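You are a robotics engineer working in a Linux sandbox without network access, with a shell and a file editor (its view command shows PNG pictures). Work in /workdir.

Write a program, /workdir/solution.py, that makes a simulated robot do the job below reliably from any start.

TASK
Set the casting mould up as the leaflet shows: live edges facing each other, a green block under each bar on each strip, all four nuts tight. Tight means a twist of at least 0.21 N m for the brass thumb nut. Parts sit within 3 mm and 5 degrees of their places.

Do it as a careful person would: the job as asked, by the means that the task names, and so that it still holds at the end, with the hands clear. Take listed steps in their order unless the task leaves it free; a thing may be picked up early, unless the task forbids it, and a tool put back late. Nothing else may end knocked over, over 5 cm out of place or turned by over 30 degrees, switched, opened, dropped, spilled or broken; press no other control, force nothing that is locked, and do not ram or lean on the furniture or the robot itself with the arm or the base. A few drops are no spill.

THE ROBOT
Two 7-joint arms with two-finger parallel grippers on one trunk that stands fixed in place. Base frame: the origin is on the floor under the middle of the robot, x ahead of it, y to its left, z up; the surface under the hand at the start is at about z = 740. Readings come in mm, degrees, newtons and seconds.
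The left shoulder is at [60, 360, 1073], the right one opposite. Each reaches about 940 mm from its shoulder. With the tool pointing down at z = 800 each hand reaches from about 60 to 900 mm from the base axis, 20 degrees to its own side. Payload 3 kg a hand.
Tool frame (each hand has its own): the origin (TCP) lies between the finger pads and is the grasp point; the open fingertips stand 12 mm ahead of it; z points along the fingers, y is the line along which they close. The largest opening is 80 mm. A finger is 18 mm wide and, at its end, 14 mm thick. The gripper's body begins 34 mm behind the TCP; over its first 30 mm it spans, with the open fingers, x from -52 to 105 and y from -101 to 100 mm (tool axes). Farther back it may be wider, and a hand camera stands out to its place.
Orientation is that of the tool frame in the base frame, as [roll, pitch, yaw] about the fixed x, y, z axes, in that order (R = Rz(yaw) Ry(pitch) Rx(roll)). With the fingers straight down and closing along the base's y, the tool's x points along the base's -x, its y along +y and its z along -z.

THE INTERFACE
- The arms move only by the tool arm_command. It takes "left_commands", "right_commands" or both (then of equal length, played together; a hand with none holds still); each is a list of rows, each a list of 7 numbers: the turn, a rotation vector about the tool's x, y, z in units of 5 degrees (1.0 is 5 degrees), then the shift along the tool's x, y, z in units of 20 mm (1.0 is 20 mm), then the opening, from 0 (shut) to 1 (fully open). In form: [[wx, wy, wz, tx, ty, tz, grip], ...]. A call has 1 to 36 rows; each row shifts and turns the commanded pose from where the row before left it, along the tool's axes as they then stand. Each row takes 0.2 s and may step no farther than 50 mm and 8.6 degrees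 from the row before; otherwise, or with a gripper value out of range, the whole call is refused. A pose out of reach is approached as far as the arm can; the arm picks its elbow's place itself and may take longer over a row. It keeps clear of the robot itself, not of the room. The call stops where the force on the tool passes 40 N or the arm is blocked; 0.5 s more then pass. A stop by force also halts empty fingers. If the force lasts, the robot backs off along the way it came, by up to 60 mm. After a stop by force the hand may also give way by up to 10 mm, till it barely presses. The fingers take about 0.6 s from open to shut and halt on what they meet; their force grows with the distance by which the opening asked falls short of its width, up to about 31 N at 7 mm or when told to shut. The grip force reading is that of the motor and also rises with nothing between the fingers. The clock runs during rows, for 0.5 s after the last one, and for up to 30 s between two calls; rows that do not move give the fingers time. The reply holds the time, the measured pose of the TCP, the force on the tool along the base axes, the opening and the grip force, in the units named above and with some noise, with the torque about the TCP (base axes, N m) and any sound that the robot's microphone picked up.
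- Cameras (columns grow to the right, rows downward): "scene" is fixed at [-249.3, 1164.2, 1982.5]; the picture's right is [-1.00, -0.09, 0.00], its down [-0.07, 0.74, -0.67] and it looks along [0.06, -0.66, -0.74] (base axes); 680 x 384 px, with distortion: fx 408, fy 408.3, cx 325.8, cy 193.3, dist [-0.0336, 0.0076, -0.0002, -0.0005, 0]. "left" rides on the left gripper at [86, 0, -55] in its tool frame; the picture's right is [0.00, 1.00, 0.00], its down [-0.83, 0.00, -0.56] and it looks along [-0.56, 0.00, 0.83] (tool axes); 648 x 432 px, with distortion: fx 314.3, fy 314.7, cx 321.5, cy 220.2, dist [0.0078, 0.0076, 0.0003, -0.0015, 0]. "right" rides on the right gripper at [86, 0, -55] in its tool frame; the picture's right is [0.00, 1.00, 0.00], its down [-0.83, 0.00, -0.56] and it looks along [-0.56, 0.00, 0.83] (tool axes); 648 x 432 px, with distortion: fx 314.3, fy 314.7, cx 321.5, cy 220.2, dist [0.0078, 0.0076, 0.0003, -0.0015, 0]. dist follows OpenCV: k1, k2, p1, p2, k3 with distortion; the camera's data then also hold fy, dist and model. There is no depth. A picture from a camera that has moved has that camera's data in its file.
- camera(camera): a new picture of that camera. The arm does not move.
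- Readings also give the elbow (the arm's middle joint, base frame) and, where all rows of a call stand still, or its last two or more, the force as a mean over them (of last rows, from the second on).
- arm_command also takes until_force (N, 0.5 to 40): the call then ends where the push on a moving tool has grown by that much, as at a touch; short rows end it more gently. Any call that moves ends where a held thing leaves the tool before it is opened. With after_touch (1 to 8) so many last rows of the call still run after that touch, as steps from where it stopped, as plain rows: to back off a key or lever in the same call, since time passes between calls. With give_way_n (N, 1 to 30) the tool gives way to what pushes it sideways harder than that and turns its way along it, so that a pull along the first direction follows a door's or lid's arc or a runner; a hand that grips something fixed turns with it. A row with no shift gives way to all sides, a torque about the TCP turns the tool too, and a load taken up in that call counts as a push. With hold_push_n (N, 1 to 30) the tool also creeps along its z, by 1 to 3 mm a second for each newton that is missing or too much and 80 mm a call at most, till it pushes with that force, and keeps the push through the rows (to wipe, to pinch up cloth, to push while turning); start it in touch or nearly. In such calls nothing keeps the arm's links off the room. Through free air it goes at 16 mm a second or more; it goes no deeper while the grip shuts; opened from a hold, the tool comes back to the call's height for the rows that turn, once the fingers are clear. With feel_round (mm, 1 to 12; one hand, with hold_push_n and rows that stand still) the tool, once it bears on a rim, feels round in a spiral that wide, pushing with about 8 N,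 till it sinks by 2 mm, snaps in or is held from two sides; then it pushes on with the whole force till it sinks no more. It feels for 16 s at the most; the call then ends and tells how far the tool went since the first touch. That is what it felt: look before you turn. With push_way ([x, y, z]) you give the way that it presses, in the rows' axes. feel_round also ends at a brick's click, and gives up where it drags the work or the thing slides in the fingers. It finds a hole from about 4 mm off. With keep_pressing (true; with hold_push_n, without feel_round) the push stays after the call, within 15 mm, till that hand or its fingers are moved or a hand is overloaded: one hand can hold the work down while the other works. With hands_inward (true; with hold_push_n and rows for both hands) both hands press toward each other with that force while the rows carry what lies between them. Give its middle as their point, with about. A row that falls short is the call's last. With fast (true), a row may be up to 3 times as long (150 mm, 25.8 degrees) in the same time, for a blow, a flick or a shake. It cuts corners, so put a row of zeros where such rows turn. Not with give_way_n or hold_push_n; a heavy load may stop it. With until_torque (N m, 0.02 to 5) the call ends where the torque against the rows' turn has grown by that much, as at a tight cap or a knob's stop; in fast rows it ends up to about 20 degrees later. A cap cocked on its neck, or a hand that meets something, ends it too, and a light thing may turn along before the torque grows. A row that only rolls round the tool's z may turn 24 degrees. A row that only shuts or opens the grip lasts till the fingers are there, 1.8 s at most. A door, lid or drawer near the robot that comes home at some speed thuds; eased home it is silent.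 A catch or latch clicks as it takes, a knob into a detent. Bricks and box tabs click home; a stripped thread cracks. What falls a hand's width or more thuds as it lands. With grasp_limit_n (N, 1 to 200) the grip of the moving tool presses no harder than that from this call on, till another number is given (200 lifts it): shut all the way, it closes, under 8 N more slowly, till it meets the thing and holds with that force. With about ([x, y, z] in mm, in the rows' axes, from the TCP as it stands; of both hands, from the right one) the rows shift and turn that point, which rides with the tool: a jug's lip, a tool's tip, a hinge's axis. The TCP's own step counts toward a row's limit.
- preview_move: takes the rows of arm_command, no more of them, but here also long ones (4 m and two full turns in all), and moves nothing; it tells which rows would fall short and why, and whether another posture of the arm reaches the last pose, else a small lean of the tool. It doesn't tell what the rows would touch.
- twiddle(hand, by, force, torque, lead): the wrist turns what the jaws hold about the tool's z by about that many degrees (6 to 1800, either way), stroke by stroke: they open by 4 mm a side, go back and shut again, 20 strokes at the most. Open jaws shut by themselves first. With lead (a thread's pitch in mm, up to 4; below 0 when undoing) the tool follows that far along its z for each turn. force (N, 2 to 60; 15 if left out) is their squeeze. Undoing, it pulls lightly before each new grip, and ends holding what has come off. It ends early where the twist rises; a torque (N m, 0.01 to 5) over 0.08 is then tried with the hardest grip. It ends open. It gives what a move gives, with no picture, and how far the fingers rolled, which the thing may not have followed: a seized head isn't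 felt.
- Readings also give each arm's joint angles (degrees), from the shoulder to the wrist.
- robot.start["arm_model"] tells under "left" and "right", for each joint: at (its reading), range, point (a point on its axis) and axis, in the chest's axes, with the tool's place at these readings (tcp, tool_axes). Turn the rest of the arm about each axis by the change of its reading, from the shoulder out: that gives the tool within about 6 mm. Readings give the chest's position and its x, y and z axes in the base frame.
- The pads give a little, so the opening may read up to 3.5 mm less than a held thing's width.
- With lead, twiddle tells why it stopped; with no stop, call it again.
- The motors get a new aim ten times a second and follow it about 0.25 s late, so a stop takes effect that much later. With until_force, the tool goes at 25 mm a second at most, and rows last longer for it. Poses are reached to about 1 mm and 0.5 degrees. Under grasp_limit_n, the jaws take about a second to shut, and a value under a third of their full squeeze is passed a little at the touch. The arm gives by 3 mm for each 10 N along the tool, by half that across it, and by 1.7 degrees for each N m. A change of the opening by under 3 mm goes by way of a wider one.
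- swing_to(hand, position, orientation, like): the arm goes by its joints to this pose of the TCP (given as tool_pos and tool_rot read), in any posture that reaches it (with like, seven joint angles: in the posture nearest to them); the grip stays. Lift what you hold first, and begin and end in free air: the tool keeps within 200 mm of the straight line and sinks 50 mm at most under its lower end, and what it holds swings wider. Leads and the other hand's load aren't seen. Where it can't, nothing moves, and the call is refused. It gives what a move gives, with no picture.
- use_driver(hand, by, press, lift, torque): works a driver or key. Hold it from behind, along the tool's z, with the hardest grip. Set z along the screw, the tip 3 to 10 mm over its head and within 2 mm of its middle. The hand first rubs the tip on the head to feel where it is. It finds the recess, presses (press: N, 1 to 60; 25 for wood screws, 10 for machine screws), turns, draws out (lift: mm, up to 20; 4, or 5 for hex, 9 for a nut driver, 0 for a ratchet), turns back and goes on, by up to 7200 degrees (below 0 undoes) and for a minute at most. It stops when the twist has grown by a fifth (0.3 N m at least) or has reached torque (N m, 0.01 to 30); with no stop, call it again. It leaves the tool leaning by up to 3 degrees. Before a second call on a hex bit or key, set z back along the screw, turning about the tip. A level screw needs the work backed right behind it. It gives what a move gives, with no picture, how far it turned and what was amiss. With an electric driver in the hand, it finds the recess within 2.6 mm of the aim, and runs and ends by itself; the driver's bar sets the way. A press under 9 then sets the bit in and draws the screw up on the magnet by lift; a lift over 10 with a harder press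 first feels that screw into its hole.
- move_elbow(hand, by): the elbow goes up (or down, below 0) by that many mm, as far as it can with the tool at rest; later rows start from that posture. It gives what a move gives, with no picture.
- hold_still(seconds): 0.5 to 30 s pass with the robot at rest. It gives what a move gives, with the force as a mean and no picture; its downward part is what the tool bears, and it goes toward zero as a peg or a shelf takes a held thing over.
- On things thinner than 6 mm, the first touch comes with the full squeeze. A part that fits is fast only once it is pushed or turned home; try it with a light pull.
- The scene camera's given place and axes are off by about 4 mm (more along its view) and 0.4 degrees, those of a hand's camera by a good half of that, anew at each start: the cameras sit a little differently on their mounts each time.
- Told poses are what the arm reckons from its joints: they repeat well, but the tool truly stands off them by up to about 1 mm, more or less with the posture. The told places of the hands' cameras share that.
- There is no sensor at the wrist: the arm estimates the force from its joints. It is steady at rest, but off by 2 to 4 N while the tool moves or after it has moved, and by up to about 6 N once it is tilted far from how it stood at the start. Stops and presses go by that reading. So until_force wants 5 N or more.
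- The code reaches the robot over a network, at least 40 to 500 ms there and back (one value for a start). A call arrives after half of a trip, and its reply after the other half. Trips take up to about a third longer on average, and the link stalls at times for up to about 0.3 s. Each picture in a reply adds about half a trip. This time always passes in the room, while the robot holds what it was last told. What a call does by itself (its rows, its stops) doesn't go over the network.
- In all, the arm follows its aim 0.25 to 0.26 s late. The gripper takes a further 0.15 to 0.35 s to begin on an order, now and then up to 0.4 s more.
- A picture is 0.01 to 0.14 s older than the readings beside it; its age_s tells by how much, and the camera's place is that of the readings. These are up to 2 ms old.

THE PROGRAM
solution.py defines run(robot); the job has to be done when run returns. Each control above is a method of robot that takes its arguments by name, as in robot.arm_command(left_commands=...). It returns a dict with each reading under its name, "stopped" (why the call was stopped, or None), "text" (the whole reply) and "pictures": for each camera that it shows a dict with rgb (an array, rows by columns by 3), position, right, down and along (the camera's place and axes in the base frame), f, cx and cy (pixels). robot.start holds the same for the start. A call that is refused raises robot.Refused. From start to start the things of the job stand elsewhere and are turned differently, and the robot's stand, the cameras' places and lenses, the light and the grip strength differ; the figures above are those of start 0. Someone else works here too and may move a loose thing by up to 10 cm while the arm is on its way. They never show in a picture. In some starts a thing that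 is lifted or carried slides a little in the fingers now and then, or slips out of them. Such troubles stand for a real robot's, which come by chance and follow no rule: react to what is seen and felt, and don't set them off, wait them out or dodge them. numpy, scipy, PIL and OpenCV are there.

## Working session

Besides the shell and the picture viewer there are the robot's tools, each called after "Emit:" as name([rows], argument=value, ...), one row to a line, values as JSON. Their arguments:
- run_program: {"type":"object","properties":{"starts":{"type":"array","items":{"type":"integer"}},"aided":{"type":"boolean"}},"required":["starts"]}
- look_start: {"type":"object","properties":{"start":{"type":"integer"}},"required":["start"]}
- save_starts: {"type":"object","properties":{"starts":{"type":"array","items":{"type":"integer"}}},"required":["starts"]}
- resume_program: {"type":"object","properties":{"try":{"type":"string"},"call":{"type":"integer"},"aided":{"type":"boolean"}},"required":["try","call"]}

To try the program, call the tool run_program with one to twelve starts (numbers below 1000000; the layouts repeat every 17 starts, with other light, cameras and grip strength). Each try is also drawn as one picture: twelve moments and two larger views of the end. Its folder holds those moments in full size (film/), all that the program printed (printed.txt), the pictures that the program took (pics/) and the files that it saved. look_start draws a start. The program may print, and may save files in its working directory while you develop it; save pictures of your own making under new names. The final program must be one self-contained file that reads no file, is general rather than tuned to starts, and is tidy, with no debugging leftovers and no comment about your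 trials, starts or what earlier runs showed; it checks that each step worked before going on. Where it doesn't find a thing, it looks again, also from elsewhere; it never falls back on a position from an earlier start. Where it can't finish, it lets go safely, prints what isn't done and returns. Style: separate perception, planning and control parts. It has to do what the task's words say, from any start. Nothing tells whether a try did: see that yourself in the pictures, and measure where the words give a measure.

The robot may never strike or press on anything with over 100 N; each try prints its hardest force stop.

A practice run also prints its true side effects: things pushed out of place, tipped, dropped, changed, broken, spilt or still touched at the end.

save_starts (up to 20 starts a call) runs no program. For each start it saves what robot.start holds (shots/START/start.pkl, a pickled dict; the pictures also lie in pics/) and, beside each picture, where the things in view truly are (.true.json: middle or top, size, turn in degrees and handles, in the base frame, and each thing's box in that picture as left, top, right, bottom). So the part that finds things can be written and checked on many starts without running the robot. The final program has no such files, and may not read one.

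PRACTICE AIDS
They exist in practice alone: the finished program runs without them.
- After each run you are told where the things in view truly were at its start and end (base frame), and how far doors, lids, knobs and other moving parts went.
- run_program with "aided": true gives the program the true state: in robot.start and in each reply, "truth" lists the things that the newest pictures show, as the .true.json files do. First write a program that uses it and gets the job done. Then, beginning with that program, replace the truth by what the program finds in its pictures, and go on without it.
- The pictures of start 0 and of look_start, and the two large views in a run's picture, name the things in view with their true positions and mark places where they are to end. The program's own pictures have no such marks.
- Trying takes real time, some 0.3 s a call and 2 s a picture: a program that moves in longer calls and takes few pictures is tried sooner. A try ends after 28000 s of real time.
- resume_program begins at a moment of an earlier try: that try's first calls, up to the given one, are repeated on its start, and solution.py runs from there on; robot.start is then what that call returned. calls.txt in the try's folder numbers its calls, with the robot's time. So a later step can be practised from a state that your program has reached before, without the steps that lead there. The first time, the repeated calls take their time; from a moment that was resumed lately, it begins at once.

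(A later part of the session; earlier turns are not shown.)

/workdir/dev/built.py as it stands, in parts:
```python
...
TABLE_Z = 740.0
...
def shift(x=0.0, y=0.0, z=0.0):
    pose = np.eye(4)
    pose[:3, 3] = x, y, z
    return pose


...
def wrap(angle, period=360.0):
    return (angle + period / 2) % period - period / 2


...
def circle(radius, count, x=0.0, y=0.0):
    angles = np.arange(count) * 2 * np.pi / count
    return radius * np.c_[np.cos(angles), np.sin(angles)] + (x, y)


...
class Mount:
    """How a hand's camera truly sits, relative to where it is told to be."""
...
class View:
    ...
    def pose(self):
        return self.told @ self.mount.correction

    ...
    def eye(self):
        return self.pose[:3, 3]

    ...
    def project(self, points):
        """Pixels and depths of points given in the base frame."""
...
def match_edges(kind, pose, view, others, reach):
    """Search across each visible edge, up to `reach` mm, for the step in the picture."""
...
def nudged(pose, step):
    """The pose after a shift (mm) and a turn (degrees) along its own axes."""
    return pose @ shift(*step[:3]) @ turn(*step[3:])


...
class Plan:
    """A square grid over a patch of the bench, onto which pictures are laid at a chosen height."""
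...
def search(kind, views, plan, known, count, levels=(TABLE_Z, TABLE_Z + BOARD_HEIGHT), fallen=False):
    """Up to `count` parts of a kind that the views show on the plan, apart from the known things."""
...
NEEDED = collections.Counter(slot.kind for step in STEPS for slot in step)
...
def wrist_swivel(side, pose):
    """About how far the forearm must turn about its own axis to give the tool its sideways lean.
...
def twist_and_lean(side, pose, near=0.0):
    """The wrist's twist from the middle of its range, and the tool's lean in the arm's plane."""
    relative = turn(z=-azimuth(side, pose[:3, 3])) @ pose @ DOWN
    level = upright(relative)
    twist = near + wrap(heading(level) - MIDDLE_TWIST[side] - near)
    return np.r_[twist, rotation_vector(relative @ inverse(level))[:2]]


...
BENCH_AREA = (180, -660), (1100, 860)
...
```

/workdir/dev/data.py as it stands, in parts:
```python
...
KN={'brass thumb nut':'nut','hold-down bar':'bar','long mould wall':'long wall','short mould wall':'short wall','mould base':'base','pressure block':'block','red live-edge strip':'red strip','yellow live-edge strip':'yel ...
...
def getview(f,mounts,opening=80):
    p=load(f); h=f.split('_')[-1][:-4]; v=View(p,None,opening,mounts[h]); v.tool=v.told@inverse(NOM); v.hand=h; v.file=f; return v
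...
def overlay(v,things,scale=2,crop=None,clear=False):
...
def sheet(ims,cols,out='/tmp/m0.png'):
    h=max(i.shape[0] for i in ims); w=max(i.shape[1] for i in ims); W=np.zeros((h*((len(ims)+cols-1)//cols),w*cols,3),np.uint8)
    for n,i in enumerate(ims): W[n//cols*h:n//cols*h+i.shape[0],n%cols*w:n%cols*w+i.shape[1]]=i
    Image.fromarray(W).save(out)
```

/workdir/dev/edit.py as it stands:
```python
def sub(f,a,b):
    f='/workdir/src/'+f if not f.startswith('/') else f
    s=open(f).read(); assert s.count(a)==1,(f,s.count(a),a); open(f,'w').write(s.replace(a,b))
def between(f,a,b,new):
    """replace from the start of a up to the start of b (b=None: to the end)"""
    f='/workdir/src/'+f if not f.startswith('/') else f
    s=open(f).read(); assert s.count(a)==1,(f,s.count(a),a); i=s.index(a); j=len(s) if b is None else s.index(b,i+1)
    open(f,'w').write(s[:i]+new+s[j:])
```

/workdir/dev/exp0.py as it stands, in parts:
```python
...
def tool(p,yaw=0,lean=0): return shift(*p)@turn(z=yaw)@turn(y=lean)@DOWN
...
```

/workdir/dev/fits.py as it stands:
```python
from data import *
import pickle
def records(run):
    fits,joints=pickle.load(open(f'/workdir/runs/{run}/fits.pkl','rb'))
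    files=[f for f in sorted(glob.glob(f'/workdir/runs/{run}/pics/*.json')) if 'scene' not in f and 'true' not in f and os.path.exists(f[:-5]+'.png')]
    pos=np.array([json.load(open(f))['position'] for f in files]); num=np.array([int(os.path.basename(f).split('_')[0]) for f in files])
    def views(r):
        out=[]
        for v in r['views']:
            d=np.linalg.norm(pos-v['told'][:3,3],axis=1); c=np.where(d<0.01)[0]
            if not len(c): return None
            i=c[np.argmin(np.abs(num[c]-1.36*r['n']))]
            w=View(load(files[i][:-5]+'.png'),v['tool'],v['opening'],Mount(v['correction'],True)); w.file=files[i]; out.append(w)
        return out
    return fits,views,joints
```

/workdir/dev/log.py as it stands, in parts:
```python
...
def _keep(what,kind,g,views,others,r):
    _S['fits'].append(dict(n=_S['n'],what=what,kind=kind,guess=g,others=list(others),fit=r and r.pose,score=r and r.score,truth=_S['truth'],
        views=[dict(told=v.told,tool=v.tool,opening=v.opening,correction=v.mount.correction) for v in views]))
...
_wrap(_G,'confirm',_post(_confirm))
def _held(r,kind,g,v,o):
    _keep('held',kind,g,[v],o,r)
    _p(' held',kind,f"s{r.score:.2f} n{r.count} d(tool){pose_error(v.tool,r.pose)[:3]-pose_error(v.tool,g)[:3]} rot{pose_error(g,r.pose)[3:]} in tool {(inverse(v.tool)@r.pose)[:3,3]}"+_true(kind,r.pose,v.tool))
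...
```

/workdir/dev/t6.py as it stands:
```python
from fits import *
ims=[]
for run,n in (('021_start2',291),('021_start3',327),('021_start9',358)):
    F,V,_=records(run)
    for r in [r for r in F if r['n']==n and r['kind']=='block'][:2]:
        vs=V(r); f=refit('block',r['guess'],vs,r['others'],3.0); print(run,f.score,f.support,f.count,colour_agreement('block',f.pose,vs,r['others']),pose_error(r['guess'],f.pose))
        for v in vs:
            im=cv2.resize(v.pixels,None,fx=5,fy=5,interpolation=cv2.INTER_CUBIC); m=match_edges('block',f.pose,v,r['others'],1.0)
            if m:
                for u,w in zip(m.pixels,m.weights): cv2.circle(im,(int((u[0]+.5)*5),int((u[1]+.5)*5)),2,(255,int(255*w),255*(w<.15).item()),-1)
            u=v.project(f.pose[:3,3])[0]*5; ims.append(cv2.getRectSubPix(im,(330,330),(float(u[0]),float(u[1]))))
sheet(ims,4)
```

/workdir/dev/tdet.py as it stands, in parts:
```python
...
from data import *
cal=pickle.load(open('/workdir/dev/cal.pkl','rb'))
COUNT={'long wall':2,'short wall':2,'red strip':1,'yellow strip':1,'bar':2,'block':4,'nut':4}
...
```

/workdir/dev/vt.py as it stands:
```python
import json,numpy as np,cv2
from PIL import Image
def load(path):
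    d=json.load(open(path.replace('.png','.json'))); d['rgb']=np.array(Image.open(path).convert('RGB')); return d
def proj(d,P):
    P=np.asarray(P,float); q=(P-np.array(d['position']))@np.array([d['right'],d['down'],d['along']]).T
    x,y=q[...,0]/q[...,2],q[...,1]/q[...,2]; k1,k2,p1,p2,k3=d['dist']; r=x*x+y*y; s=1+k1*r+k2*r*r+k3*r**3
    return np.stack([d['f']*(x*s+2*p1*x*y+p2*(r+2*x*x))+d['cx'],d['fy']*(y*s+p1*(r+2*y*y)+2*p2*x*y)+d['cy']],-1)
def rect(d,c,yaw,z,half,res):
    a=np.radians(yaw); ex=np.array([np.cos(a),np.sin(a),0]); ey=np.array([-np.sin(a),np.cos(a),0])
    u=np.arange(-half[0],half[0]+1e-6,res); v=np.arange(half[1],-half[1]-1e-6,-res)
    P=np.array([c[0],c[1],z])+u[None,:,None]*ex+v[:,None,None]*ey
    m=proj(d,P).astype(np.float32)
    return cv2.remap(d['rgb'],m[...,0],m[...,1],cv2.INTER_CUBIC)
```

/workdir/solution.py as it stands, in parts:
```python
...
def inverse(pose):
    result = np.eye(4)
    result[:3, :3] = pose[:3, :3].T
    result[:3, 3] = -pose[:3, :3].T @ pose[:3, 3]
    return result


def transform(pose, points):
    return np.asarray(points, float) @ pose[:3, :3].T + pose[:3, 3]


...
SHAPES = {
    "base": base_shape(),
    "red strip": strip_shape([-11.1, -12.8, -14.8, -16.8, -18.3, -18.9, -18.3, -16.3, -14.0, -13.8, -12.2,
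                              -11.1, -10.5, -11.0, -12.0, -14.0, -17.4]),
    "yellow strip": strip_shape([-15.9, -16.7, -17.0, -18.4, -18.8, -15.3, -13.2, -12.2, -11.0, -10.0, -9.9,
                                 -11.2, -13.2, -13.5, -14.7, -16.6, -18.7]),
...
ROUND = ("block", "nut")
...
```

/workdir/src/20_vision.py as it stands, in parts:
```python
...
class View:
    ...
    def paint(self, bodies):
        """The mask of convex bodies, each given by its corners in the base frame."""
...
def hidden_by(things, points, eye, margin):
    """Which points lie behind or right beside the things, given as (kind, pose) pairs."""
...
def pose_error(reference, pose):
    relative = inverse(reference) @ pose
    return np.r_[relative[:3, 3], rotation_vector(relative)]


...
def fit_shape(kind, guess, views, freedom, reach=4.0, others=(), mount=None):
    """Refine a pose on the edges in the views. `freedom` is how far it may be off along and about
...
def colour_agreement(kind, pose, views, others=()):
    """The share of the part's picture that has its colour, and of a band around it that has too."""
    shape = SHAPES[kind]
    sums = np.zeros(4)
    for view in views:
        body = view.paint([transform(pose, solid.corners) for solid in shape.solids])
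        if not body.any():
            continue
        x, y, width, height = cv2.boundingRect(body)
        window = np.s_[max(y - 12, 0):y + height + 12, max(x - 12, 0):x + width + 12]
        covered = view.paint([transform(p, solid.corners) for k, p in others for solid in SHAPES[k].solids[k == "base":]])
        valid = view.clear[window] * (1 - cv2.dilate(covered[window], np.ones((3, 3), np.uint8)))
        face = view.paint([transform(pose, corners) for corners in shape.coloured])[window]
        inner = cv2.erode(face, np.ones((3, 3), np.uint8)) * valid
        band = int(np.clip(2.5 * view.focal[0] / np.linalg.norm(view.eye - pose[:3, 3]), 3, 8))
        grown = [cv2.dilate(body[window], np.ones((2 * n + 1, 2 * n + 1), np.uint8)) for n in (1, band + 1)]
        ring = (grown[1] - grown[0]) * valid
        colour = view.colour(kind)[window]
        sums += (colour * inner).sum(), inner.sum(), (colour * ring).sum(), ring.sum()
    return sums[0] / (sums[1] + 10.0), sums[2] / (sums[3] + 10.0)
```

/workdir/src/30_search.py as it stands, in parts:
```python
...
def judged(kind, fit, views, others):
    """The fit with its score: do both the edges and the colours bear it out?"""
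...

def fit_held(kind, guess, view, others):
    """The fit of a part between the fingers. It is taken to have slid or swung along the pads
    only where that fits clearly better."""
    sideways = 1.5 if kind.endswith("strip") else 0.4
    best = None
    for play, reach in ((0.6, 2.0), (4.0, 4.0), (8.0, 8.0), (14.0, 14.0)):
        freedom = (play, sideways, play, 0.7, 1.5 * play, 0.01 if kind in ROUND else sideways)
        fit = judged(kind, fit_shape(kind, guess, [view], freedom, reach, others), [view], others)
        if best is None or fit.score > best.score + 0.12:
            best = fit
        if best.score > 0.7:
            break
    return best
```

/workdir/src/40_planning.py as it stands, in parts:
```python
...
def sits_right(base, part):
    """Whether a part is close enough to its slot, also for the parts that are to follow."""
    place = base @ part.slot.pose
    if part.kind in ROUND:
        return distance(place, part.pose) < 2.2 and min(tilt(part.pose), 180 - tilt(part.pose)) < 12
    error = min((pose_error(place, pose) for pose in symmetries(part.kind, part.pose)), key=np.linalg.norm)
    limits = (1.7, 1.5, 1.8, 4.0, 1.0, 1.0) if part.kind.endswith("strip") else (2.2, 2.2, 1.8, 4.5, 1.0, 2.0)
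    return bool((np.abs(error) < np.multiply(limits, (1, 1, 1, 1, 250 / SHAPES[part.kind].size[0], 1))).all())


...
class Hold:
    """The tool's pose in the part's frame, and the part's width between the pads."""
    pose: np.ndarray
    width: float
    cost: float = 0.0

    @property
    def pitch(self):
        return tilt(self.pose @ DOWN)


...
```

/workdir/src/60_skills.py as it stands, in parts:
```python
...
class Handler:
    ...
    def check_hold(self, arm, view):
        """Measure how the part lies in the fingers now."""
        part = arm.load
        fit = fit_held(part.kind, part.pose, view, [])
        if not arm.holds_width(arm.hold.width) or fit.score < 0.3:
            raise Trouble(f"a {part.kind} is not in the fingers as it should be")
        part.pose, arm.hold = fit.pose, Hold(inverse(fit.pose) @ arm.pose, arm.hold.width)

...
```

View /tmp/m0.png

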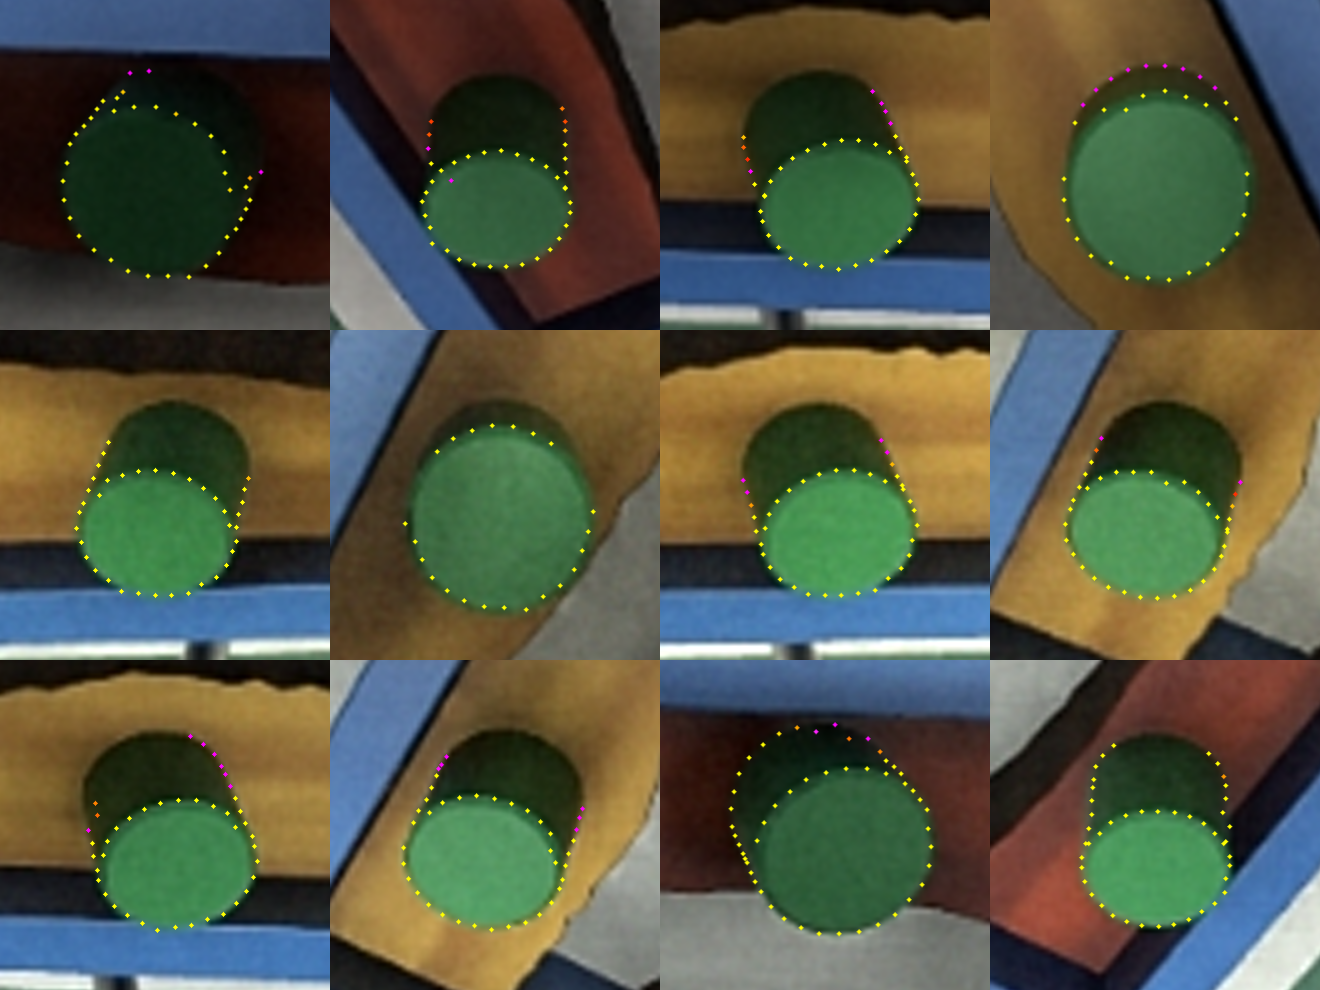

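```bash
cd /workdir && sed -n 1,135p runs/021_start9/printed.txt | grep -v "plan\|close w" | cut -c1-170; grep "sits\|held\|STOP" runs/021_start3/printed.txt | head -14 | cut -c1-170
```

```text
[37|37] cal right True [552.8 176.2 757.7] h-91.6 t0.1 [-0.4  1.   1.2  0.1 -0.1 -0.4]
[48|52] cal left True [553.  174.4 758.3] h-91.7 t0.1 [ 2.2  0.  -1.4 -0.   0.1  0. ]
[48|52] missing {}
[56|87]  confirm red strip [590.2 -27.1 760.4] h-179.9 t0.2 s0.79 d[-0.4 -0.6 -0.6  0.2 -0.1 -0.1] ERR[ 0.2  0.9 -0.6] t0
[59|93]   lower gap -0.6 xy [0.1 0.3] F [-0.2  0.4 -0.3] T [-0.5 -0.2 -0.2] 
[64|100]  held red strip s0.49 n35 d(tool)[-1.  0.  1.] rot[-0.1 -0.1  0.1] in tool [-23.2  -0.2  14.5] ERR[-1.6  0.6  1.2] t0
[64|100]  base [552.8 176.3 757.9] h-91.6 t0.1 d [-1.9 -0.3 -0.4  0.1]  ERR[-0.2  1.3 -0.1] t0
[66|102]  held red strip s0.52 n35 d(tool)[-0.2  0.1  0.5] rot[-0.   0.5  0. ] in tool [-23.4  -0.1  15. ] ERR[-1.4  0.5  1.4] t0
[68|105]   lower gap -0.1 xy [0.3 0.1] F [-0.9  0.6 -0.1] T [-1.7  1.3  0.1] 
[78|124]  confirm yellow strip [589.8 -98.7 760.2] h180.0 t1.3 s0.72 d[ 0.4  1.8 -0.8  1.3  0.1 -0.1] ERR[-0.2 -0.7 -0.8] t0
[81|130]   lower gap 0.2 xy [-0.1 -0.5] F [-2.8  0.3 -0.3] T [-1.5 -2.2  0.7] 
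[86|138]  held yellow strip s0.69 n40 d(tool)[-0.5 -0.2 -0.2] rot[-0.1 -0.2 -1. ] in tool [-22.3  -2.4  14.2] ERR[-1.   0.2 -0.4] t0
[86|138]  base [553.2 174.2 758.1] h-91.8 t0.1 d [ 2.1  0.7  0.1 -0.2]  ERR[ 0.2 -0.8  0.1] t0
[88|139]  held yellow strip s0.64 n37 d(tool)[-0.1 -0.2  0.3] rot[0.4 0.1 0.1] in tool [-22.4  -2.6  14.5] ERR[-0.7  0.  -0. ] t1
[90|143]   lower gap 0.8 xy [-0.1 -0.4] F [-1.8 -2.2  0.6] T [0.7 0.4 1.1] 
[98|151]  sits red strip True [  0.4 -29.8  11.1] h179.9 t0.9
[98|151]  sits yellow strip True [ 0.  30.3 11.3] h0.0 t0.5
[104|156]  confirm long wall [550.4 394.3 769.6] h179.9 t0.4 s0.70 d[-0.5  0.1 -0.4  0.4  0.  -0.1] ERR[ 0.4 -0.7 -0.4] t0
[107|162]   lower gap 0.2 xy [ 0.  -0.3] F [-1.6 -0.3  1.9] T [-0.7 -1.7  1.9] 
[112|168]  held long wall s0.75 n27 d(tool)[0.  0.3 0.6] rot[-0.3  0.4  0. ] in tool [ 0.1  0.3 23.8] ERR[-1.1  0.1  0.3] t2
[114|170]  held long wall s0.59 n22 d(tool)[-0.   0.2 -0.1] rot[ 0.3 -0.6 -0.1] in tool [ 0.1  0.6 23.7] ERR[-0.8 -0.3  0.7] t1
[116|173]   lower gap 0.1 xy [-0.3 -0.7] F [-1.7 -1.1 -1.9] T [-0.7 -1.8  1.7] 
[118|176]   lower gap 0.8 xy [-0.3 -0.8] F [-1.7 -1.1 -1.9] T [-1.2 -1.4  2.5] 
[126|185]  confirm long wall [550.1 454.1 770. ] h-0.1 t0.9 s0.66 d[-0.  -0.3 -0.  -0.8  0.2 -0.1] ERR[ 0.1 -0.9 -0. ] t0
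[129|190]   lower gap 0.2 xy [-0.3 -0.9] F [-2.1 -0.4 -0.2] T [ 0.6 -0.6  3.6] 
[134|197]  held long wall s0.76 n25 d(tool)[-0.   0.2  0.7] rot[-0.2 -0.3  0. ] in tool [-0.2  0.1 24.1] ERR[-1.2 -1.1  1.4] t3
[136|198]  held long wall s0.74 n25 d(tool)[ 0.  -0.1  0.4] rot[ 0.1  0.2 -0. ] in tool [-0.2  0.1 24.5] ERR[-0.5 -0.2  1.4] t3
[138|202]   lower gap 0.6 xy [-0.1 -0.4] F [-0.4  0.1 -1.1] T [-2.5  0.8  2.5] 
[140|205]   lower gap 5.2 xy [ 0.3 -0.2] F [-0.7  0.3  0.2] T [-2.5  0.5  2.9] stopped in row 7 (
[141|206]   press [-0.7 -0.3  3.9] F [-3.3  1.   4.1] T [-4.3  0.6  3.3] 
[142|208]   press [ 0.1 -1.4  3.9] F [-2.1 -0.6  5.3] T [-4.8 -0.5  2.2] 
[143|209]   press [ 0.9 -0.9  4. ] F [-0.6 -1.3  6.4] T [-1.8 -2.2  2.1] 
[144|210]   press [ 0.3 -0.3 -1.8] F [-0.6  1.1  2.4] T [-0.4  0.7  2.2] 
[152|219]  sits long wall True [ 0.  56.3 14.1] h0.0 t1.1
[152|219]  sits long wall True [  0.5 -55.4  14.4] h-179.8 t0.6
[158|225]  confirm short wall [692.3 494.1 768.4] h4.4 t1.0 s0.82 d[ 0.1  0.4 -1.6 -0.8 -0.5  0.1] ERR[ 0.3 -0.9 -1.6] t0
[161|230]   lower gap 0.2 xy [ 1.1 -0.4] F [-2.7  0.3  0. ] T [-0.8 -0.5  0. ] 
[166|235]  held short wall s0.73 n41 d(tool)[ 0.1 -0.   0.7] rot[ 1.7 -0.5 -0.2] in tool [ 1.1 -0.  24. ] ERR[-0.3 -1.1  0.6] t2
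[168|236]  held short wall s0.80 n42 d(tool)[-0.2  0.1 -0.1] rot[ 0.2 -0.   0. ] in tool [ 0.9  0.1 23.9] ERR[-0.1  0.   0.6] t1
[170|243]   lower gap 0.2 xy [0.6 0.3] F [-2.7  0.3  1.4] T [-2.2 -2.3  1.7] 
[178|252]  confirm short wall [619.2 662.1 759.9] h73.2 t1.6 s0.97 d[ 0.7 -0.4 -1.1 -1.6 -0.1  0. ] ERR[ 1.2 -0.9 -1.1] t0
[181|257]   lower gap 0.8 xy [0.1 0.1] F [-1.4  1.1  0.7] T [-1.5 -1.7  2.6] 
[186|264]  held short wall s0.81 n42 d(tool)[-0.7  0.2  0.9] rot[ 1.4 -0.6 -0.1] in tool [-0.6  0.3 24.8] ERR[ 0.  -0.4  1.4] t1
[188|265]  held short wall s0.81 n41 d(tool)[ 0.   0.1 -0. ] rot[ 0.2  0.  -0.1] in tool [-0.5  0.4 24.7] ERR[ 0.4 -0.2  1.3] t1
[190|272]   lower gap 0.3 xy [-0.2  0.5] F [-1.7  0.5  0.2] T [-2.  -2.8  1.6] 
[198|281]  sits short wall False [106.2  -0.   12.8] h89.7 t0.4
a short wall doesn't sit right
[198|281]  sits short wall False [-106.6    0.    13.1] h89.9 t0.5
a short wall doesn't sit right
[204|288]  confirm short wall [556.3 281.  772.1] h-1.8 t0.3 s0.96 d[ 0.   0.   0.3 -0.3  0.5 -0. ] ERR[-0.7 -1.  -0.9] t0
[207|294]   lower gap 0.1 xy [0.1 1.1] F [-2.6  0.3 -1.4] T [-1.2 -2.8  1.7] 
[212|298]  held short wall s0.72 n36 d(tool)[-0.5 -0.2 -2.5] rot[-1.1 -1.3 -0. ] in tool [-0.5 -0.3 20.7] ERR[-0.7 -0.2  0.6] t1
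[212|298]  base [552.7 175.  758.7] h-91.7 t0.1 d [-0.6 -0.4  0.   0. ]  ERR[-0.3 -0.   0.7] t0
[214|299]  held short wall s0.81 n36 d(tool)[ 0.1 -0.2 -0.3] rot[-0.2 -0.  -0. ] in tool [-0.4 -0.5 20.4] ERR[-0.2 -0.5  0.5] t1
[216|306]   lower gap 1.2 xy [-0.8  0.5] F [ 0.2 -1.9  1.7] T [-4.2 -0.7  1. ] 
[224|315]  confirm short wall [549.8  68.9 772.6] h-1.8 t0.7 s0.97 d[ 0.   0.6  1.1 -0.3  0.3  0.2] ERR[-0.2 -1.1 -0.4] t0
[227|320]   lower gap -0.2 xy [-0.2  0.5] F [0.8 0.9 0.6] T [-2.2  0.8  0.7] 
[232|325]  held short wall s0.79 n39 d(tool)[-0.1 -0.3 -0.6] rot[-0.3  0.1 -0. ] in tool [-0.7 -0.5 22.2] ERR[ 0.2 -0.2  2.1] t0
[234|326]  held short wall s0.76 n37 d(tool)[ 0.1 -0.2 -0.5] rot[ 0.1  0.3 -0.1] in tool [-0.6 -0.7 21.7] ERR[-0.2 -0.3  2.3] t1
[236|333]   lower gap -0.3 xy [-0.1  0.1] F [-2.  -2.3  0.6] T [ 0.6 -2.1  2.9] 
[244|342]  sits short wall True [104.9  -0.   14.3] h89.8 t0.4
[244|342]  sits short wall False [-106.5    0.    13.1] h90.0 t0.4
a short wall doesn't sit right
[250|349]  confirm short wall [556.2 281.1 771.6] h-1.9 t0.3 s0.97 d[ 0.   0.3  0.1 -0.4  0.4 -0.1] ERR[ 1.2 -0.9 -1.4] t0
[253|354]   lower gap 0.1 xy [0.7 0.4] F [-1.9 -0.5  0.8] T [-2.1 -1.2  2.8] 
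[258|358]  held short wall s0.61 n32 d(tool)[ 0.5 -0.4 -0.9] rot[-0.2 -0.6  0.1] in tool [ 1.2 -0.5 22.2] ERR[-0.7 -0.7  2. ] t0
[260|360]  held short wall s0.72 n33 d(tool)[ 0.4  0.  -0.7] rot[-0.2  0.3 -0. ] in tool [ 1.7 -0.5 21.5] ERR[-0.5 -0.9  1.6] t0
[262|366]   lower gap 0.8 xy [0.4 0.6] F [-2.  -1.5  0.6] T [-1.8 -1.6  0.3] 
[270|376]  sits short wall True [104.8  -0.   14.5] h89.9 t0.5
[270|376]  sits short wall True [-106.3    0.    14. ] h89.9 t0.4
[276|383]  confirm block [355.4  51.3 750.9] h45.0 t2.1 s0.94 d[ 0.1 -0.2 -0.4 -2.4  1.8  0. ] ERR[ 0.4 -0.7 -0.1] t0
[279|388]   lower gap -0.1 xy [0.9 0.7] F [-1.7  1.5  0.5] T [-2.5 -0.4  1.5] 
[284|395]  held block s0.82 n24 d(tool)[-0.4 -0.1  0.2] rot[-0.   1.9 -0. ] in tool [-1.1 -0.1 10.1] ERR[-0.4 -0.7  0.6] t0
[286|396]  held block s0.50 n16 d(tool)[-0.4 -0.3  0.1] rot[ 0.1  0.2 -0. ] in tool [-1.5 -0.5 10.2] ERR[-0.2 -0.3 -0.5] t2
[286|396]  base [553.5 174.2 758.5] h-91.7 t0.1 d [ 0.5  0.6 -0.  -0. ]  ERR[ 0.5 -0.8  0.5] t0
[288|400]   lower gap 1.0 xy [-0.   0.6] F [-2.   1.4 -0.1] T [-1.  -1.5  2. ] stopped in row 9 (
[296|409]  confirm block [404.9  75.9 751. ] h45.0 t2.1 s0.91 d[-0.1 -0.3 -0.2 -1.9  1.4 -0. ] ERR[-0.1 -0.1  0. ] t0
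[299|415]   lower gap -0.3 xy [ 0.2 -0.2] F [-1.7  1.4 -0.1] T [-3.2 -1.9  1.5] 
[304|421]  held block s0.80 n25 d(tool)[-0.4 -0.4  0.6] rot[-0.1  1.7 -0. ] in tool [-0.3 -0.4 10.2] ERR[-1.  -0.2  0.3] t0
[306|422]  held block s0.67 n23 d(tool)[ 0.3 -0.   0. ] rot[-0.2  0.5  0. ] in tool [ 0.1 -0.4 10.3] ERR[-0.4 -0.7 -0.1] t2
[308|426]   lower gap 0.9 xy [0.2 0. ] F [-1.6  0.9  1.2] T [-2.  -0.6  1.8] stopped in row 9 (
[316|435]  confirm block [ 410.1 -120.5  759.7] h45.0 t2.2 s0.94 d[-0.7 -0.7 -0.5 -1.4  1.8 -0. ] ERR[ 0.1 -0.5 -0.3] t0
[319|440]   lower gap -0.5 xy [ 0.2 -0.4] F [-0.7  1.2  0.2] T [-2.   1.5  2.3] 
[324|446]  held block s0.84 n27 d(tool)[-2.1 -0.4  2.3] rot[-0.   3.8 -0. ] in tool [-1.7 -0.4 11.9] ERR[-2.4 -0.4  2.1] t0
[326|448]  held block s0.66 n22 d(tool)[ 0.4  0.  -0.1] rot[-0.1  0.1 -0. ] in tool [-1.3 -0.4 11.9] ERR[-1.2 -0.2  1.8] t4
[328|451]   lower gap 0.6 xy [ 0.2 -0.1] F [-1.   0.5 -0.6] T [-1.5  1.   1.6] 
[338|463]  confirm block [ 381.6 -183.3  750. ] h45.0 t1.4 s0.91 d[ 0.2 -0.2 -1.2  0.1 -0.7  0. ] ERR[ 0.6  0.7 -1. ] t0
[341|468]   lower gap 0.1 xy [ 0.  -0.2] F [ 0.2  0.1 -0.7] T [-0.3  1.5  0.9] 
[346|474]  held block s0.92 n28 d(tool)[-0.3  0.1  0.8] rot[-0.2 -1.7 -0. ] in tool [-0.2  0.1 10.9] ERR[0.2 0.5 0.6] t0
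[346|474]  base [553.  176.2 758.4] h-91.6 t0.1 d [-1.9 -0.  -0.   0.2]  ERR[0.  1.2 0.4] t0
[348|475]  held block s0.80 n24 d(tool)[-0.5 -0.1  0.4] rot[-0.  -0.5  0. ] in tool [-0.7 -0.1 11.3] ERR[-0.7  0.5  0.9] t1
[350|479]   lower gap 0.1 xy [-0.1  0.2] F [-1.2 -1.1  0.7] T [1.  1.1 2.2] 
[358|488]  confirm block NONE [587.9 230.2 793.1] h-1.6 t0.0
a block doesn't sit right
[358|488]  confirm block NONE [520.7 232.1 793. ] h-1.6 t0.0
a block doesn't sit right
[62|94]  held red strip s0.66 n21 d(tool)[-0.1  1.2  0.9] rot[-0.1  1.3 -0.2] in tool [8.2 2.1 5.8] ERR[-0.4  1.   1.1] t0
[64|95]  held red strip s0.54 n19 d(tool)[-0.1 -0.2  0.4] rot[-0.1 -0.4 -0.2] in tool [8.  1.9 6.2] ERR[-1.2  0.2  1.7] t1
[82|122]  held yellow strip s0.75 n48 d(tool)[ 1.3 -0.3  0.5] rot[ 0.1 -0.1 -0.8] in tool [-20.4  -2.6  14.4] ERR[ 1.1 -0.2  0.7] t1
[84|123]  held yellow strip s0.60 n44 d(tool)[-0.2  0.5 -0.2] rot[-0.   0.3  0.2] in tool [-20.6  -2.1  14.2] ERR[0.7 0.6 0.2] t0
[94|135]  sits red strip False [ -2.6 -29.9  11.4] h179.6 t0.7
[94|135]  sits yellow strip True [ 0.1 31.2 11.8] h-0.4 t0.5
[108|151]  held red strip s0.69 n39 d(tool)[-0.7  1.3  0.7] rot[-0.2 -0.1 -0.6] in tool [-22.2   4.   15. ] ERR[1.2 0.3 2. ] t1
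[110|153]  held red strip s0.75 n40 d(tool)[-0.  -0.3  0.4] rot[-0.2 -0.4 -0.1] in tool [-22.2   3.7  15.4] ERR[0.6 0.3 2.1] t1
[120|164]  sits red strip True [  0.6 -29.3  11.3] h179.9 t0.6
[120|164]  sits yellow strip True [ 0.2 31.3 11.8] h-0.3 t0.7
[134|181]  held long wall s0.74 n26 d(tool)[-0.5  0.4  6. ] rot[ 0.4  0.6 -0. ] in tool [-0.1  0.4 29.3] ERR[-0.8  0.6  0.9] t0
[136|183]  held long wall s0.74 n25 d(tool)[ 0.   0.1 -0. ] rot[ 0.1 -0.   0. ] in tool [-0.1  0.5 29.2] ERR[-1. -0.  1.] t1
[169|227]  held long wall s0.70 n21 d(tool)[-0.   0.3  0.9] rot[-0.3 -0.9  0. ] in tool [ 1.2  0.4 23.1] ERR[-0.6 -0.1  0.9] t1
[171|229]  held long wall s0.77 n23 d(tool)[-0.   0.1  0.3] rot[-0.3  0.3 -0.1] in tool [ 1.2  0.4 23.4] ERR[-0.6  0.5  1.1] t1
```

```bash
cd /workdir && python3 - <<'E'
import sys; sys.path.insert(0,'/workdir/dev')
from edit import *
V='20_vision.py'
between(V,"        covered = view.paint(","        face = view.paint(",'''        core = transform(pose, 0.8 * shape.skin)
        in_front = [thing for thing in others if hidden_by([thing], core, view.eye, -0.5).any()]
        unhidden, open_ground = (view.clear[window] * (1 - cv2.dilate(view.paint_things(things)[window], np.ones((3, 3))))
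                                 for things in (in_front, others))
''')
sub(V,"np.ones((3, 3), np.uint8)) * valid\n        band","np.ones((3, 3), np.uint8)) * unhidden\n        band")
sub(V,"ring = (grown[1] - grown[0]) * valid","ring = (grown[1] - grown[0]) * open_ground")
sub(V,'''    @property
    def clear(self):''','''    def paint_things(self, things):
        """The mask of (kind, pose) pairs; of the base, only the studs."""
        return self.paint([transform(pose, solid.corners) for kind, pose in things
                           for solid in SHAPES[kind].solids[kind == "base":]])

    @property
    def clear(self):''')
between('30_search.py','def fit_held',None,'''def fit_held(kind, guess, view):
    """The fit of a part between the fingers. One picture tells little about distance, so the simplest
    account wins: the part is where it was taken, or it has slid down, or it has moved along the pads."""
    def fitted(along, down, swing, reach):
        sideways = 1.5 if kind.endswith("strip") else 0.4
        freedom = (along, sideways, down, 0.7, swing, 0.01 if kind in ROUND else sideways)
        return judged(kind, fit_shape(kind, guess, [view], freedom, reach), [view], [])

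    best = fitted(0.3, 0.3, 0.4, 2.0)
    if best.score < 0.6 or np.linalg.norm(pose_error(guess, best.pose)[[0, 2]]) > 1.0:
        slid = max((fitted(0.3, play, play / 3, play) for play in (4.0, 10.0)), key=lambda fit: fit.score)
        best = slid if slid.score > best.score - 0.03 else best
    for play in (4.0, 8.0, 14.0):
        if best.score < 0.7:
            best = max(best, fitted(play, play, 1.5 * play, play), key=lambda fit: fit.score + 0.12 * (fit is best))
    return best
''')
S='60_skills.py'
sub(S,"fit_held(part.kind, part.pose, view, [])","fit_held(part.kind, part.pose, view)")
sub('/workdir/dev/log.py',"def _held(r,kind,g,v,o):\n    _keep('held',kind,g,[v],o,r)","def _held(r,kind,g,v):\n    _keep('held',kind,g,[v],[],r)")
P='40_planning.py'
sub(P,'''    limits = (1.7, 1.5''','''    error[2] = max(error[2], error[2] / 2.5)
    limits = (1.7, 1.5''')
E
dev/build.sh dev/log.py; python3 dev/t6.py; cat > dev/t7.py <<'E'
from fits import *
import collections
np.set_printoptions(precision=1)
D=collections.defaultdict(list)
for run in sys.argv[1:]:
    F,V,_=records(run); prev=None
    for r in F:
        if r['what']!='held' or r['n']>600: continue
        vs=V(r)
        if not vs: continue
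        v=vs[0]; k=r['kind']
        g=v.tool@prev[1] if prev and r['n']==prev[0]+2 else r['guess']
        f=fit_held(k,g,v); prev=(r['n'],inverse(v.tool)@f.pose)
        c=[t for t in r['truth'] or [] if KN.get(t['name'])==k]
        def err(P): return v.tool[:3,:3].T@(P[:3,3]-min(c,key=lambda t:np.linalg.norm(t['centre']-P[:3,3]))['centre']) if c else np.zeros(3)
        D[k].append((err(g),err(r['fit']),err(f.pose)))
        if np.abs(err(f.pose)).max()>1.7 or f.score<0.5: print(run,r['n'],k,f'{f.score:.2f}','guess',err(g),'old',err(r['fit']),'new',err(f.pose),pose_error(g,f.pose)[3:])
for k,d in D.items():
    d=np.array(d); print(k,len(d),*[f'{n} mean {d[:,i].mean(0)} sd {d[:,i].std(0)}' for i,n in ((1,'old'),(2,'new'))])
E
python3 dev/t7.py 021_start2 021_start3 021_start9; stat -c '%y %n' runs/021_start{1,3,9}/{solution.py,printed.txt,film.png,pics/000_left.png} | cut -c12-19,36-
```

```text
021_start2 0.8044241890961121 0.8289855072463768 68 (np.float64(0.7703718364970583), np.float64(0.0)) [ 0.16  0.56 -0.34 -0.95 -0.02 -0.  ]
021_start2 0.7335329341317364 0.7335329341317364 58 (np.float64(0.8690299472068523), np.float64(0.0)) [ 0.03 -0.49 -0.73  0.55 -2.14 -0.  ]
021_start3 0.9414062499999999 0.9414062499999999 59 (np.float64(0.8775728078201833), np.float64(0.0)) [ 0.26 -0.05 -1.02 -1.05 -2.37  0.  ]
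021_start3 0.8487654320987653 0.8487654320987653 67 (np.float64(0.823181122083385), np.float64(0.0)) [-0.18 -0.83 -0.19  1.72 -1.35 -0.  ]
021_start9 0.7785768908891321 0.7793696275071632 67 (np.float64(0.7989828489717175), np.float64(0.0)) [-1.16  0.42 -0.78  2.49 -0.56 -0.  ]
021_start9 0.8992805755395683 0.8992805755395683 87 (np.float64(0.8939002700281453), np.float64(0.0)) [-0.45  0.11 -0.42  1.29 -0.8  -0.  ]
021_start2 64 red strip 0.84 guess [ 0.2 -0.2 -0.1] old [-0.6 -0.3  1.6] new [-0.6 -0.3  1.7] [-0.3  0.6  0.2]
021_start2 259 block 0.68 guess [-1.   0.2  0.3] old [-2.2 -0.   1.8] new [-2.2 -0.   1.8] [-0.3  1.9 -0. ]
021_start2 307 block 0.78 guess [-0.7 -0.4  0.9] old [-0.9  0.3  1.2] new [-1.9  0.2  1.8] [-0.1 -2.6 -0. ]
021_start2 309 block 0.58 guess [-1.9  0.6  1.8] old [-1.3  0.3  1.1] new [-1.7  0.2  1.3] [-0.1 -0.  -0. ]
021_start2 329 block 0.84 guess [-1.2 -0.3  0.8] old [-2.1 -0.4  1.5] new [-1.9 -0.2  1.2] [-0.2  3.5 -0. ]
021_start2 331 block 0.48 guess [-2.4  0.5  1.8] old [-2.2  0.5  1.7] new [-2.2  0.6  1.4] [-0. -1. -0.]
021_start3 64 red strip 0.56 guess [-1.   0.1  1.9] old [-1.2  0.2  1.7] new [-1.  -0.1  2.4] [ 0.1 -0.4 -0.1]
021_start3 367 block 0.45 guess [-0.7 -0.8  1.3] old [-0.8 -0.5  0.9] new [-0.8 -0.5  0.9] [0.2 1.6 0. ]
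021_start9 64 red strip 0.49 guess [-0.6  0.6  0.2] old [-1.6  0.6  1.2] new [-1.5  0.7  1.6] [0.  0.1 0.2]
021_start9 66 red strip 0.49 guess [-1.1  0.5  1.3] old [-1.4  0.5  1.4] new [-1.4  0.6  1.7] [-0.   0.5  0. ]
021_start9 232 short wall 0.72 guess [0.2 0.2 2.7] old [ 0.2 -0.2  2.1] new [ 0.2 -0.1  2.4] [-0.2  0.4 -0. ]
021_start9 234 short wall 0.72 guess [-0.3 -0.1  3.1] old [-0.2 -0.3  2.3] new [-0.3 -0.3  2.8] [ 0.   0.3 -0.1]
021_start9 324 block 0.84 guess [-0.3  0.  -0.2] old [-2.4 -0.4  2.1] new [-2.4 -0.4  2.1] [-0.   3.8 -0. ]
021_start9 326 block 0.63 guess [-1.7 -0.3  1.9] old [-1.2 -0.2  1.8] new [-1.4 -0.2  2. ] [-0.2  0.  -0. ]
021_start9 396 block 0.46 guess [-1.4 -1.   1. ] old [-1.1 -0.8  0.5] new [-1.3 -0.9  0.7] [ 0.  -0.1 -0. ]
red strip 8 old mean [-0.5  0.2  1.6] sd [0.9 0.5 0.3] new mean [-0.4  0.2  1.7] sd [0.9 0.5 0.3]
yellow strip 6 old mean [-0.1  0.2  0.2] sd [0.7 0.2 0.4] new mean [-0.1  0.2  0.2] sd [0.7 0.2 0.4]
long wall 12 old mean [-0.8  0.1  1. ] sd [0.3 0.4 0.4] new mean [-0.7  0.1  0.7] sd [0.3 0.4 0.4]
short wall 18 old mean [-0.4 -0.1  0.8] sd [0.4 0.6 0.7] new mean [-0.4 -0.1  0.8] sd [0.6 0.7 0.8]
block 36 old mean [-0.9  0.   0.7] sd [0.7 0.6 0.6] new mean [-0.9  0.   0.7] sd [0.8 0.6 0.7]
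00:10:20 runs/021_start1/solution.py
00:12:43 runs/021_start1/printed.txt
00:00:00 runs/021_start1/film.png
00:00:00 runs/021_start1/pics/000_left.png
00:10:20 runs/021_start3/solution.py
00:35:45 runs/021_start3/printed.txt
00:00:00 runs/021_start3/film.png
00:00:00 runs/021_start3/pics/000_left.png
00:10:19 runs/021_start9/solution.py
00:35:38 runs/021_start9/printed.txt
00:00:00 runs/021_start9/film.png
00:00:00 runs/021_start9/pics/000_left.png
```

```bash
cd /workdir && cat > dev/t8.py <<'E'
from fits import *
np.set_printoptions(precision=0)
for run in sys.argv[1:]:
    _,J=pickle.load(open(f'/workdir/runs/{run}/fits.pkl','rb')); last=-9; c=0
    for n,h,p,r,q in J:
        if n>450: break
        P=shift(*p); P[:3,:3]=Rotation.from_euler('xyz',r,degrees=True).as_matrix(); q=np.array(q)
        tl=twist_and_lean(h,P); t7=(q[6]+45)*(1 if h=='left' else -1)
        if (abs(q[2])>45 or abs(q[4])>45 or abs(wrap(t7-tl[0]))>35) and n>last+8 and c<9: last=n; c+=1; print(run,n,h,np.array(p),'tw/lean',tl,'sw',round(wrist_swivel(h,P)),'q',q,'t7',round(t7))
E
python3 dev/t8.py 021_start2 021_start3 021_start9; cat > dev/t9.py <<'E'
from data import *
import re
run=sys.argv[1]; m={'left':Mount(),'right':Mount()}
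for l in open(f'/workdir/runs/{run}/printed.txt'):
    if '] cal ' in l:
        side=l.split()[2]; e=[float(x) for x in re.findall(r'\[([^\]|]*)\]',l)[-1].split()]
        m[side].correction=nudged(np.eye(4),np.array(e)); m[side].calibrated=True
vs=[getview(f,m) for f in sorted(glob.glob(f'/workdir/runs/{run}/pics/*.png')) if 'scene' not in f and '/000' not in f][:8]
B=search('base',vs,Plan(*BENCH_AREA,5.0),[],1,levels=(TABLE_Z,))[0].pose; known=[('base',B)]
for k in ("long wall", "short wall", "red strip", "yellow strip", "bar", "block", "nut"):
    fs=search(k,vs,Plan(*BENCH_AREA,3.0),known,NEEDED[k]+1); print(k,[(f.pose[:3,3].round(),round(f.score,2)) for f in fs]); known+=[(k,f.pose) for f in fs[:NEEDED[k]]]
sheet([overlay(v,known,2,(np.array([442,371,756.]),60)) for v in vs],4)
E
python3 dev/t9.py 021_start1
```

```text
021_start2 245 right [ 438. -293.  842.] tw/lean [-55.  -3. -14.] sw 0 q [ 14.   4. -14. 163. -51.  -1.  51.] t7 -96
021_start2 420 right [600. -62. 980.] tw/lean [-74.   4.   7.] sw 1 q [ 67.  28. -45. 102.  25.  68.  12.] t7 -58
021_start2 435 right [600. -62. 980.] tw/lean [-74.   4.   7.] sw 1 q [ 70.  30. -49. 102.  27.  68.  11.] t7 -56
021_start2 450 right [601. -62. 980.] tw/lean [-74.   4.   7.] sw 1 q [ 73.  32. -53. 101.  30.  69.   9.] t7 -54
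021_start3 381 left [496.  85. 981.] tw/lean [77. -4.  7.] sw 1 q [ 86.   8. -56. 126.  12.  58.  23.] t7 68
021_start3 390 left [ 442.  521. 1048.] tw/lean [22.  8. 18.] sw 2 q [ 37. -18. -54. 131. -19.  81.  -6.] t7 38
021_start3 402 left [ 400.  521. 1080.] tw/lean [19. -0.  0.] sw 0 q [ 34. -50. -50. 145. -37.  76.   7.] t7 52
021_start3 418 left [ 474.  660. 1042.] tw/lean [ 9. 15. 21.] sw 6 q [  82.  -28. -103.  108.  -34.   94.  -10.] t7 35
021_start9 445 left [ 475.  660. 1043.] tw/lean [ 9. 15. 21.] sw 6 q [ 21.  14. -56. 110.  -3.  83. -35.] t7 10
long wall [(array([500., 194., 769.]), np.float64(0.81)), (array([519., 376., 769.]), np.float64(0.64))]
short wall [(array([316., 356., 760.]), np.float64(0.89)), (array([424., 314., 768.]), np.float64(0.84))]
red strip [(array([ 495., -249.,  760.]), np.float64(0.69))]
yellow strip [(array([ 329., -357.,  751.]), np.float64(0.76))]
bar [(array([ 541., -425.,  755.]), np.float64(0.78)), (array([ 526., -355.,  754.]), np.float64(0.74)), (array([635., 701., 755.]), np.float64(0.61))]
block [(array([ 394., -149.,  750.]), np.float64(0.87)), (array([358.,   4., 750.]), np.float64(0.86)), (array([ 340., -110.,  750.]), np.float64(0.86)), (array([ 394., -361.,  759.]), np.float64(0.83))]
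nut [(array([321., 225., 747.]), np.float64(0.94)), (array([705., 275., 747.]), np.float64(0.91)), (array([441., 371., 756.]), np.float64(0.91)), (array([631., 440., 747.]), np.float64(0.59))]
```

```bash
cd /workdir && cat > dev/t10.py <<'E'
from fits import *
np.set_printoptions(precision=1)
ims=[]
def show(kind,pose,v,half=330,sc=5):
    im=cv2.resize(v.pixels,None,fx=sc,fy=sc,interpolation=cv2.INTER_CUBIC); im=(255*(im/255.)**0.7).astype(np.uint8); m=match_edges(kind,pose,v,[],2.0)
    for u in v.project(transform(pose,m.points))[0]: cv2.circle(im,(int((u[0]+.5)*sc),int((u[1]+.5)*sc)),2,(0,255,255),-1)
    for u,w in zip(m.pixels,m.weights): cv2.circle(im,(int((u[0]+.5)*sc),int((u[1]+.5)*sc)),2,(255,int(255*w),255*(w<.15).item()),-1)
    u=v.project(pose[:3,3])[0]*sc; return cv2.getRectSubPix(im,(2*half,2*half),(float(u[0]),float(u[1])))
if __name__=='__main__':
  for run,n in (('021_start9',324),('021_start2',259),('021_start2',307),('021_start9',396)):
    F,V,_=records(run); r=[r for r in F if r['n']==n][0]; v=V(r)[0]; g=r['guess']
    for fr,reach in (((.3,.4,.3,.7,.4,.01),2),((.3,.4,4,.7,1.3,.01),4),((4,.4,4,.7,6,.01),4)):
        f=judged('block',fit_shape('block',g,[v],fr,reach),[v],[]); print(n,f'{f.score:.2f}',f.count,pose_error(v.tool,f.pose)[:3]-pose_error(v.tool,g)[:3],pose_error(g,f.pose)[3:])
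    ims.append(show('block',g,v,300))
  sheet(ims,2)
E
python3 dev/t10.py
```

```text
324 0.57 17 [ 0.  -0.4 -0.1] [-0.2  0.3 -0. ]
324 0.60 19 [-0.  -0.4 -0. ] [-0.1  1.4 -0. ]
324 0.84 27 [-2.1 -0.4  2.3] [-0.   3.8 -0. ]
259 0.50 18 [ 0.  -0.1  0.1] [-0.4  0.2  0. ]
259 0.52 19 [-0.1 -0.1  0.4] [-0.3  0.9  0. ]
259 0.65 23 [-1.  -0.2  1.3] [-0.3  1.7  0. ]
307 0.60 18 [-0.   0.5  0.1] [ 0.7 -0.5  0. ]
307 0.78 25 [-0.2  0.7  0.2] [ 0.2 -2.  -0. ]
307 0.78 25 [-1.2  0.6  0.8] [-0.1 -2.6 -0. ]
396 0.43 19 [-0.1  0.1 -0.2] [0.1 0.2 0. ]
396 0.49 21 [ 0.   0.1 -0.3] [0.1 0.5 0. ]
396 0.46 20 [ 0.2  0.1 -0.4] [0.2 0.5 0. ]
```

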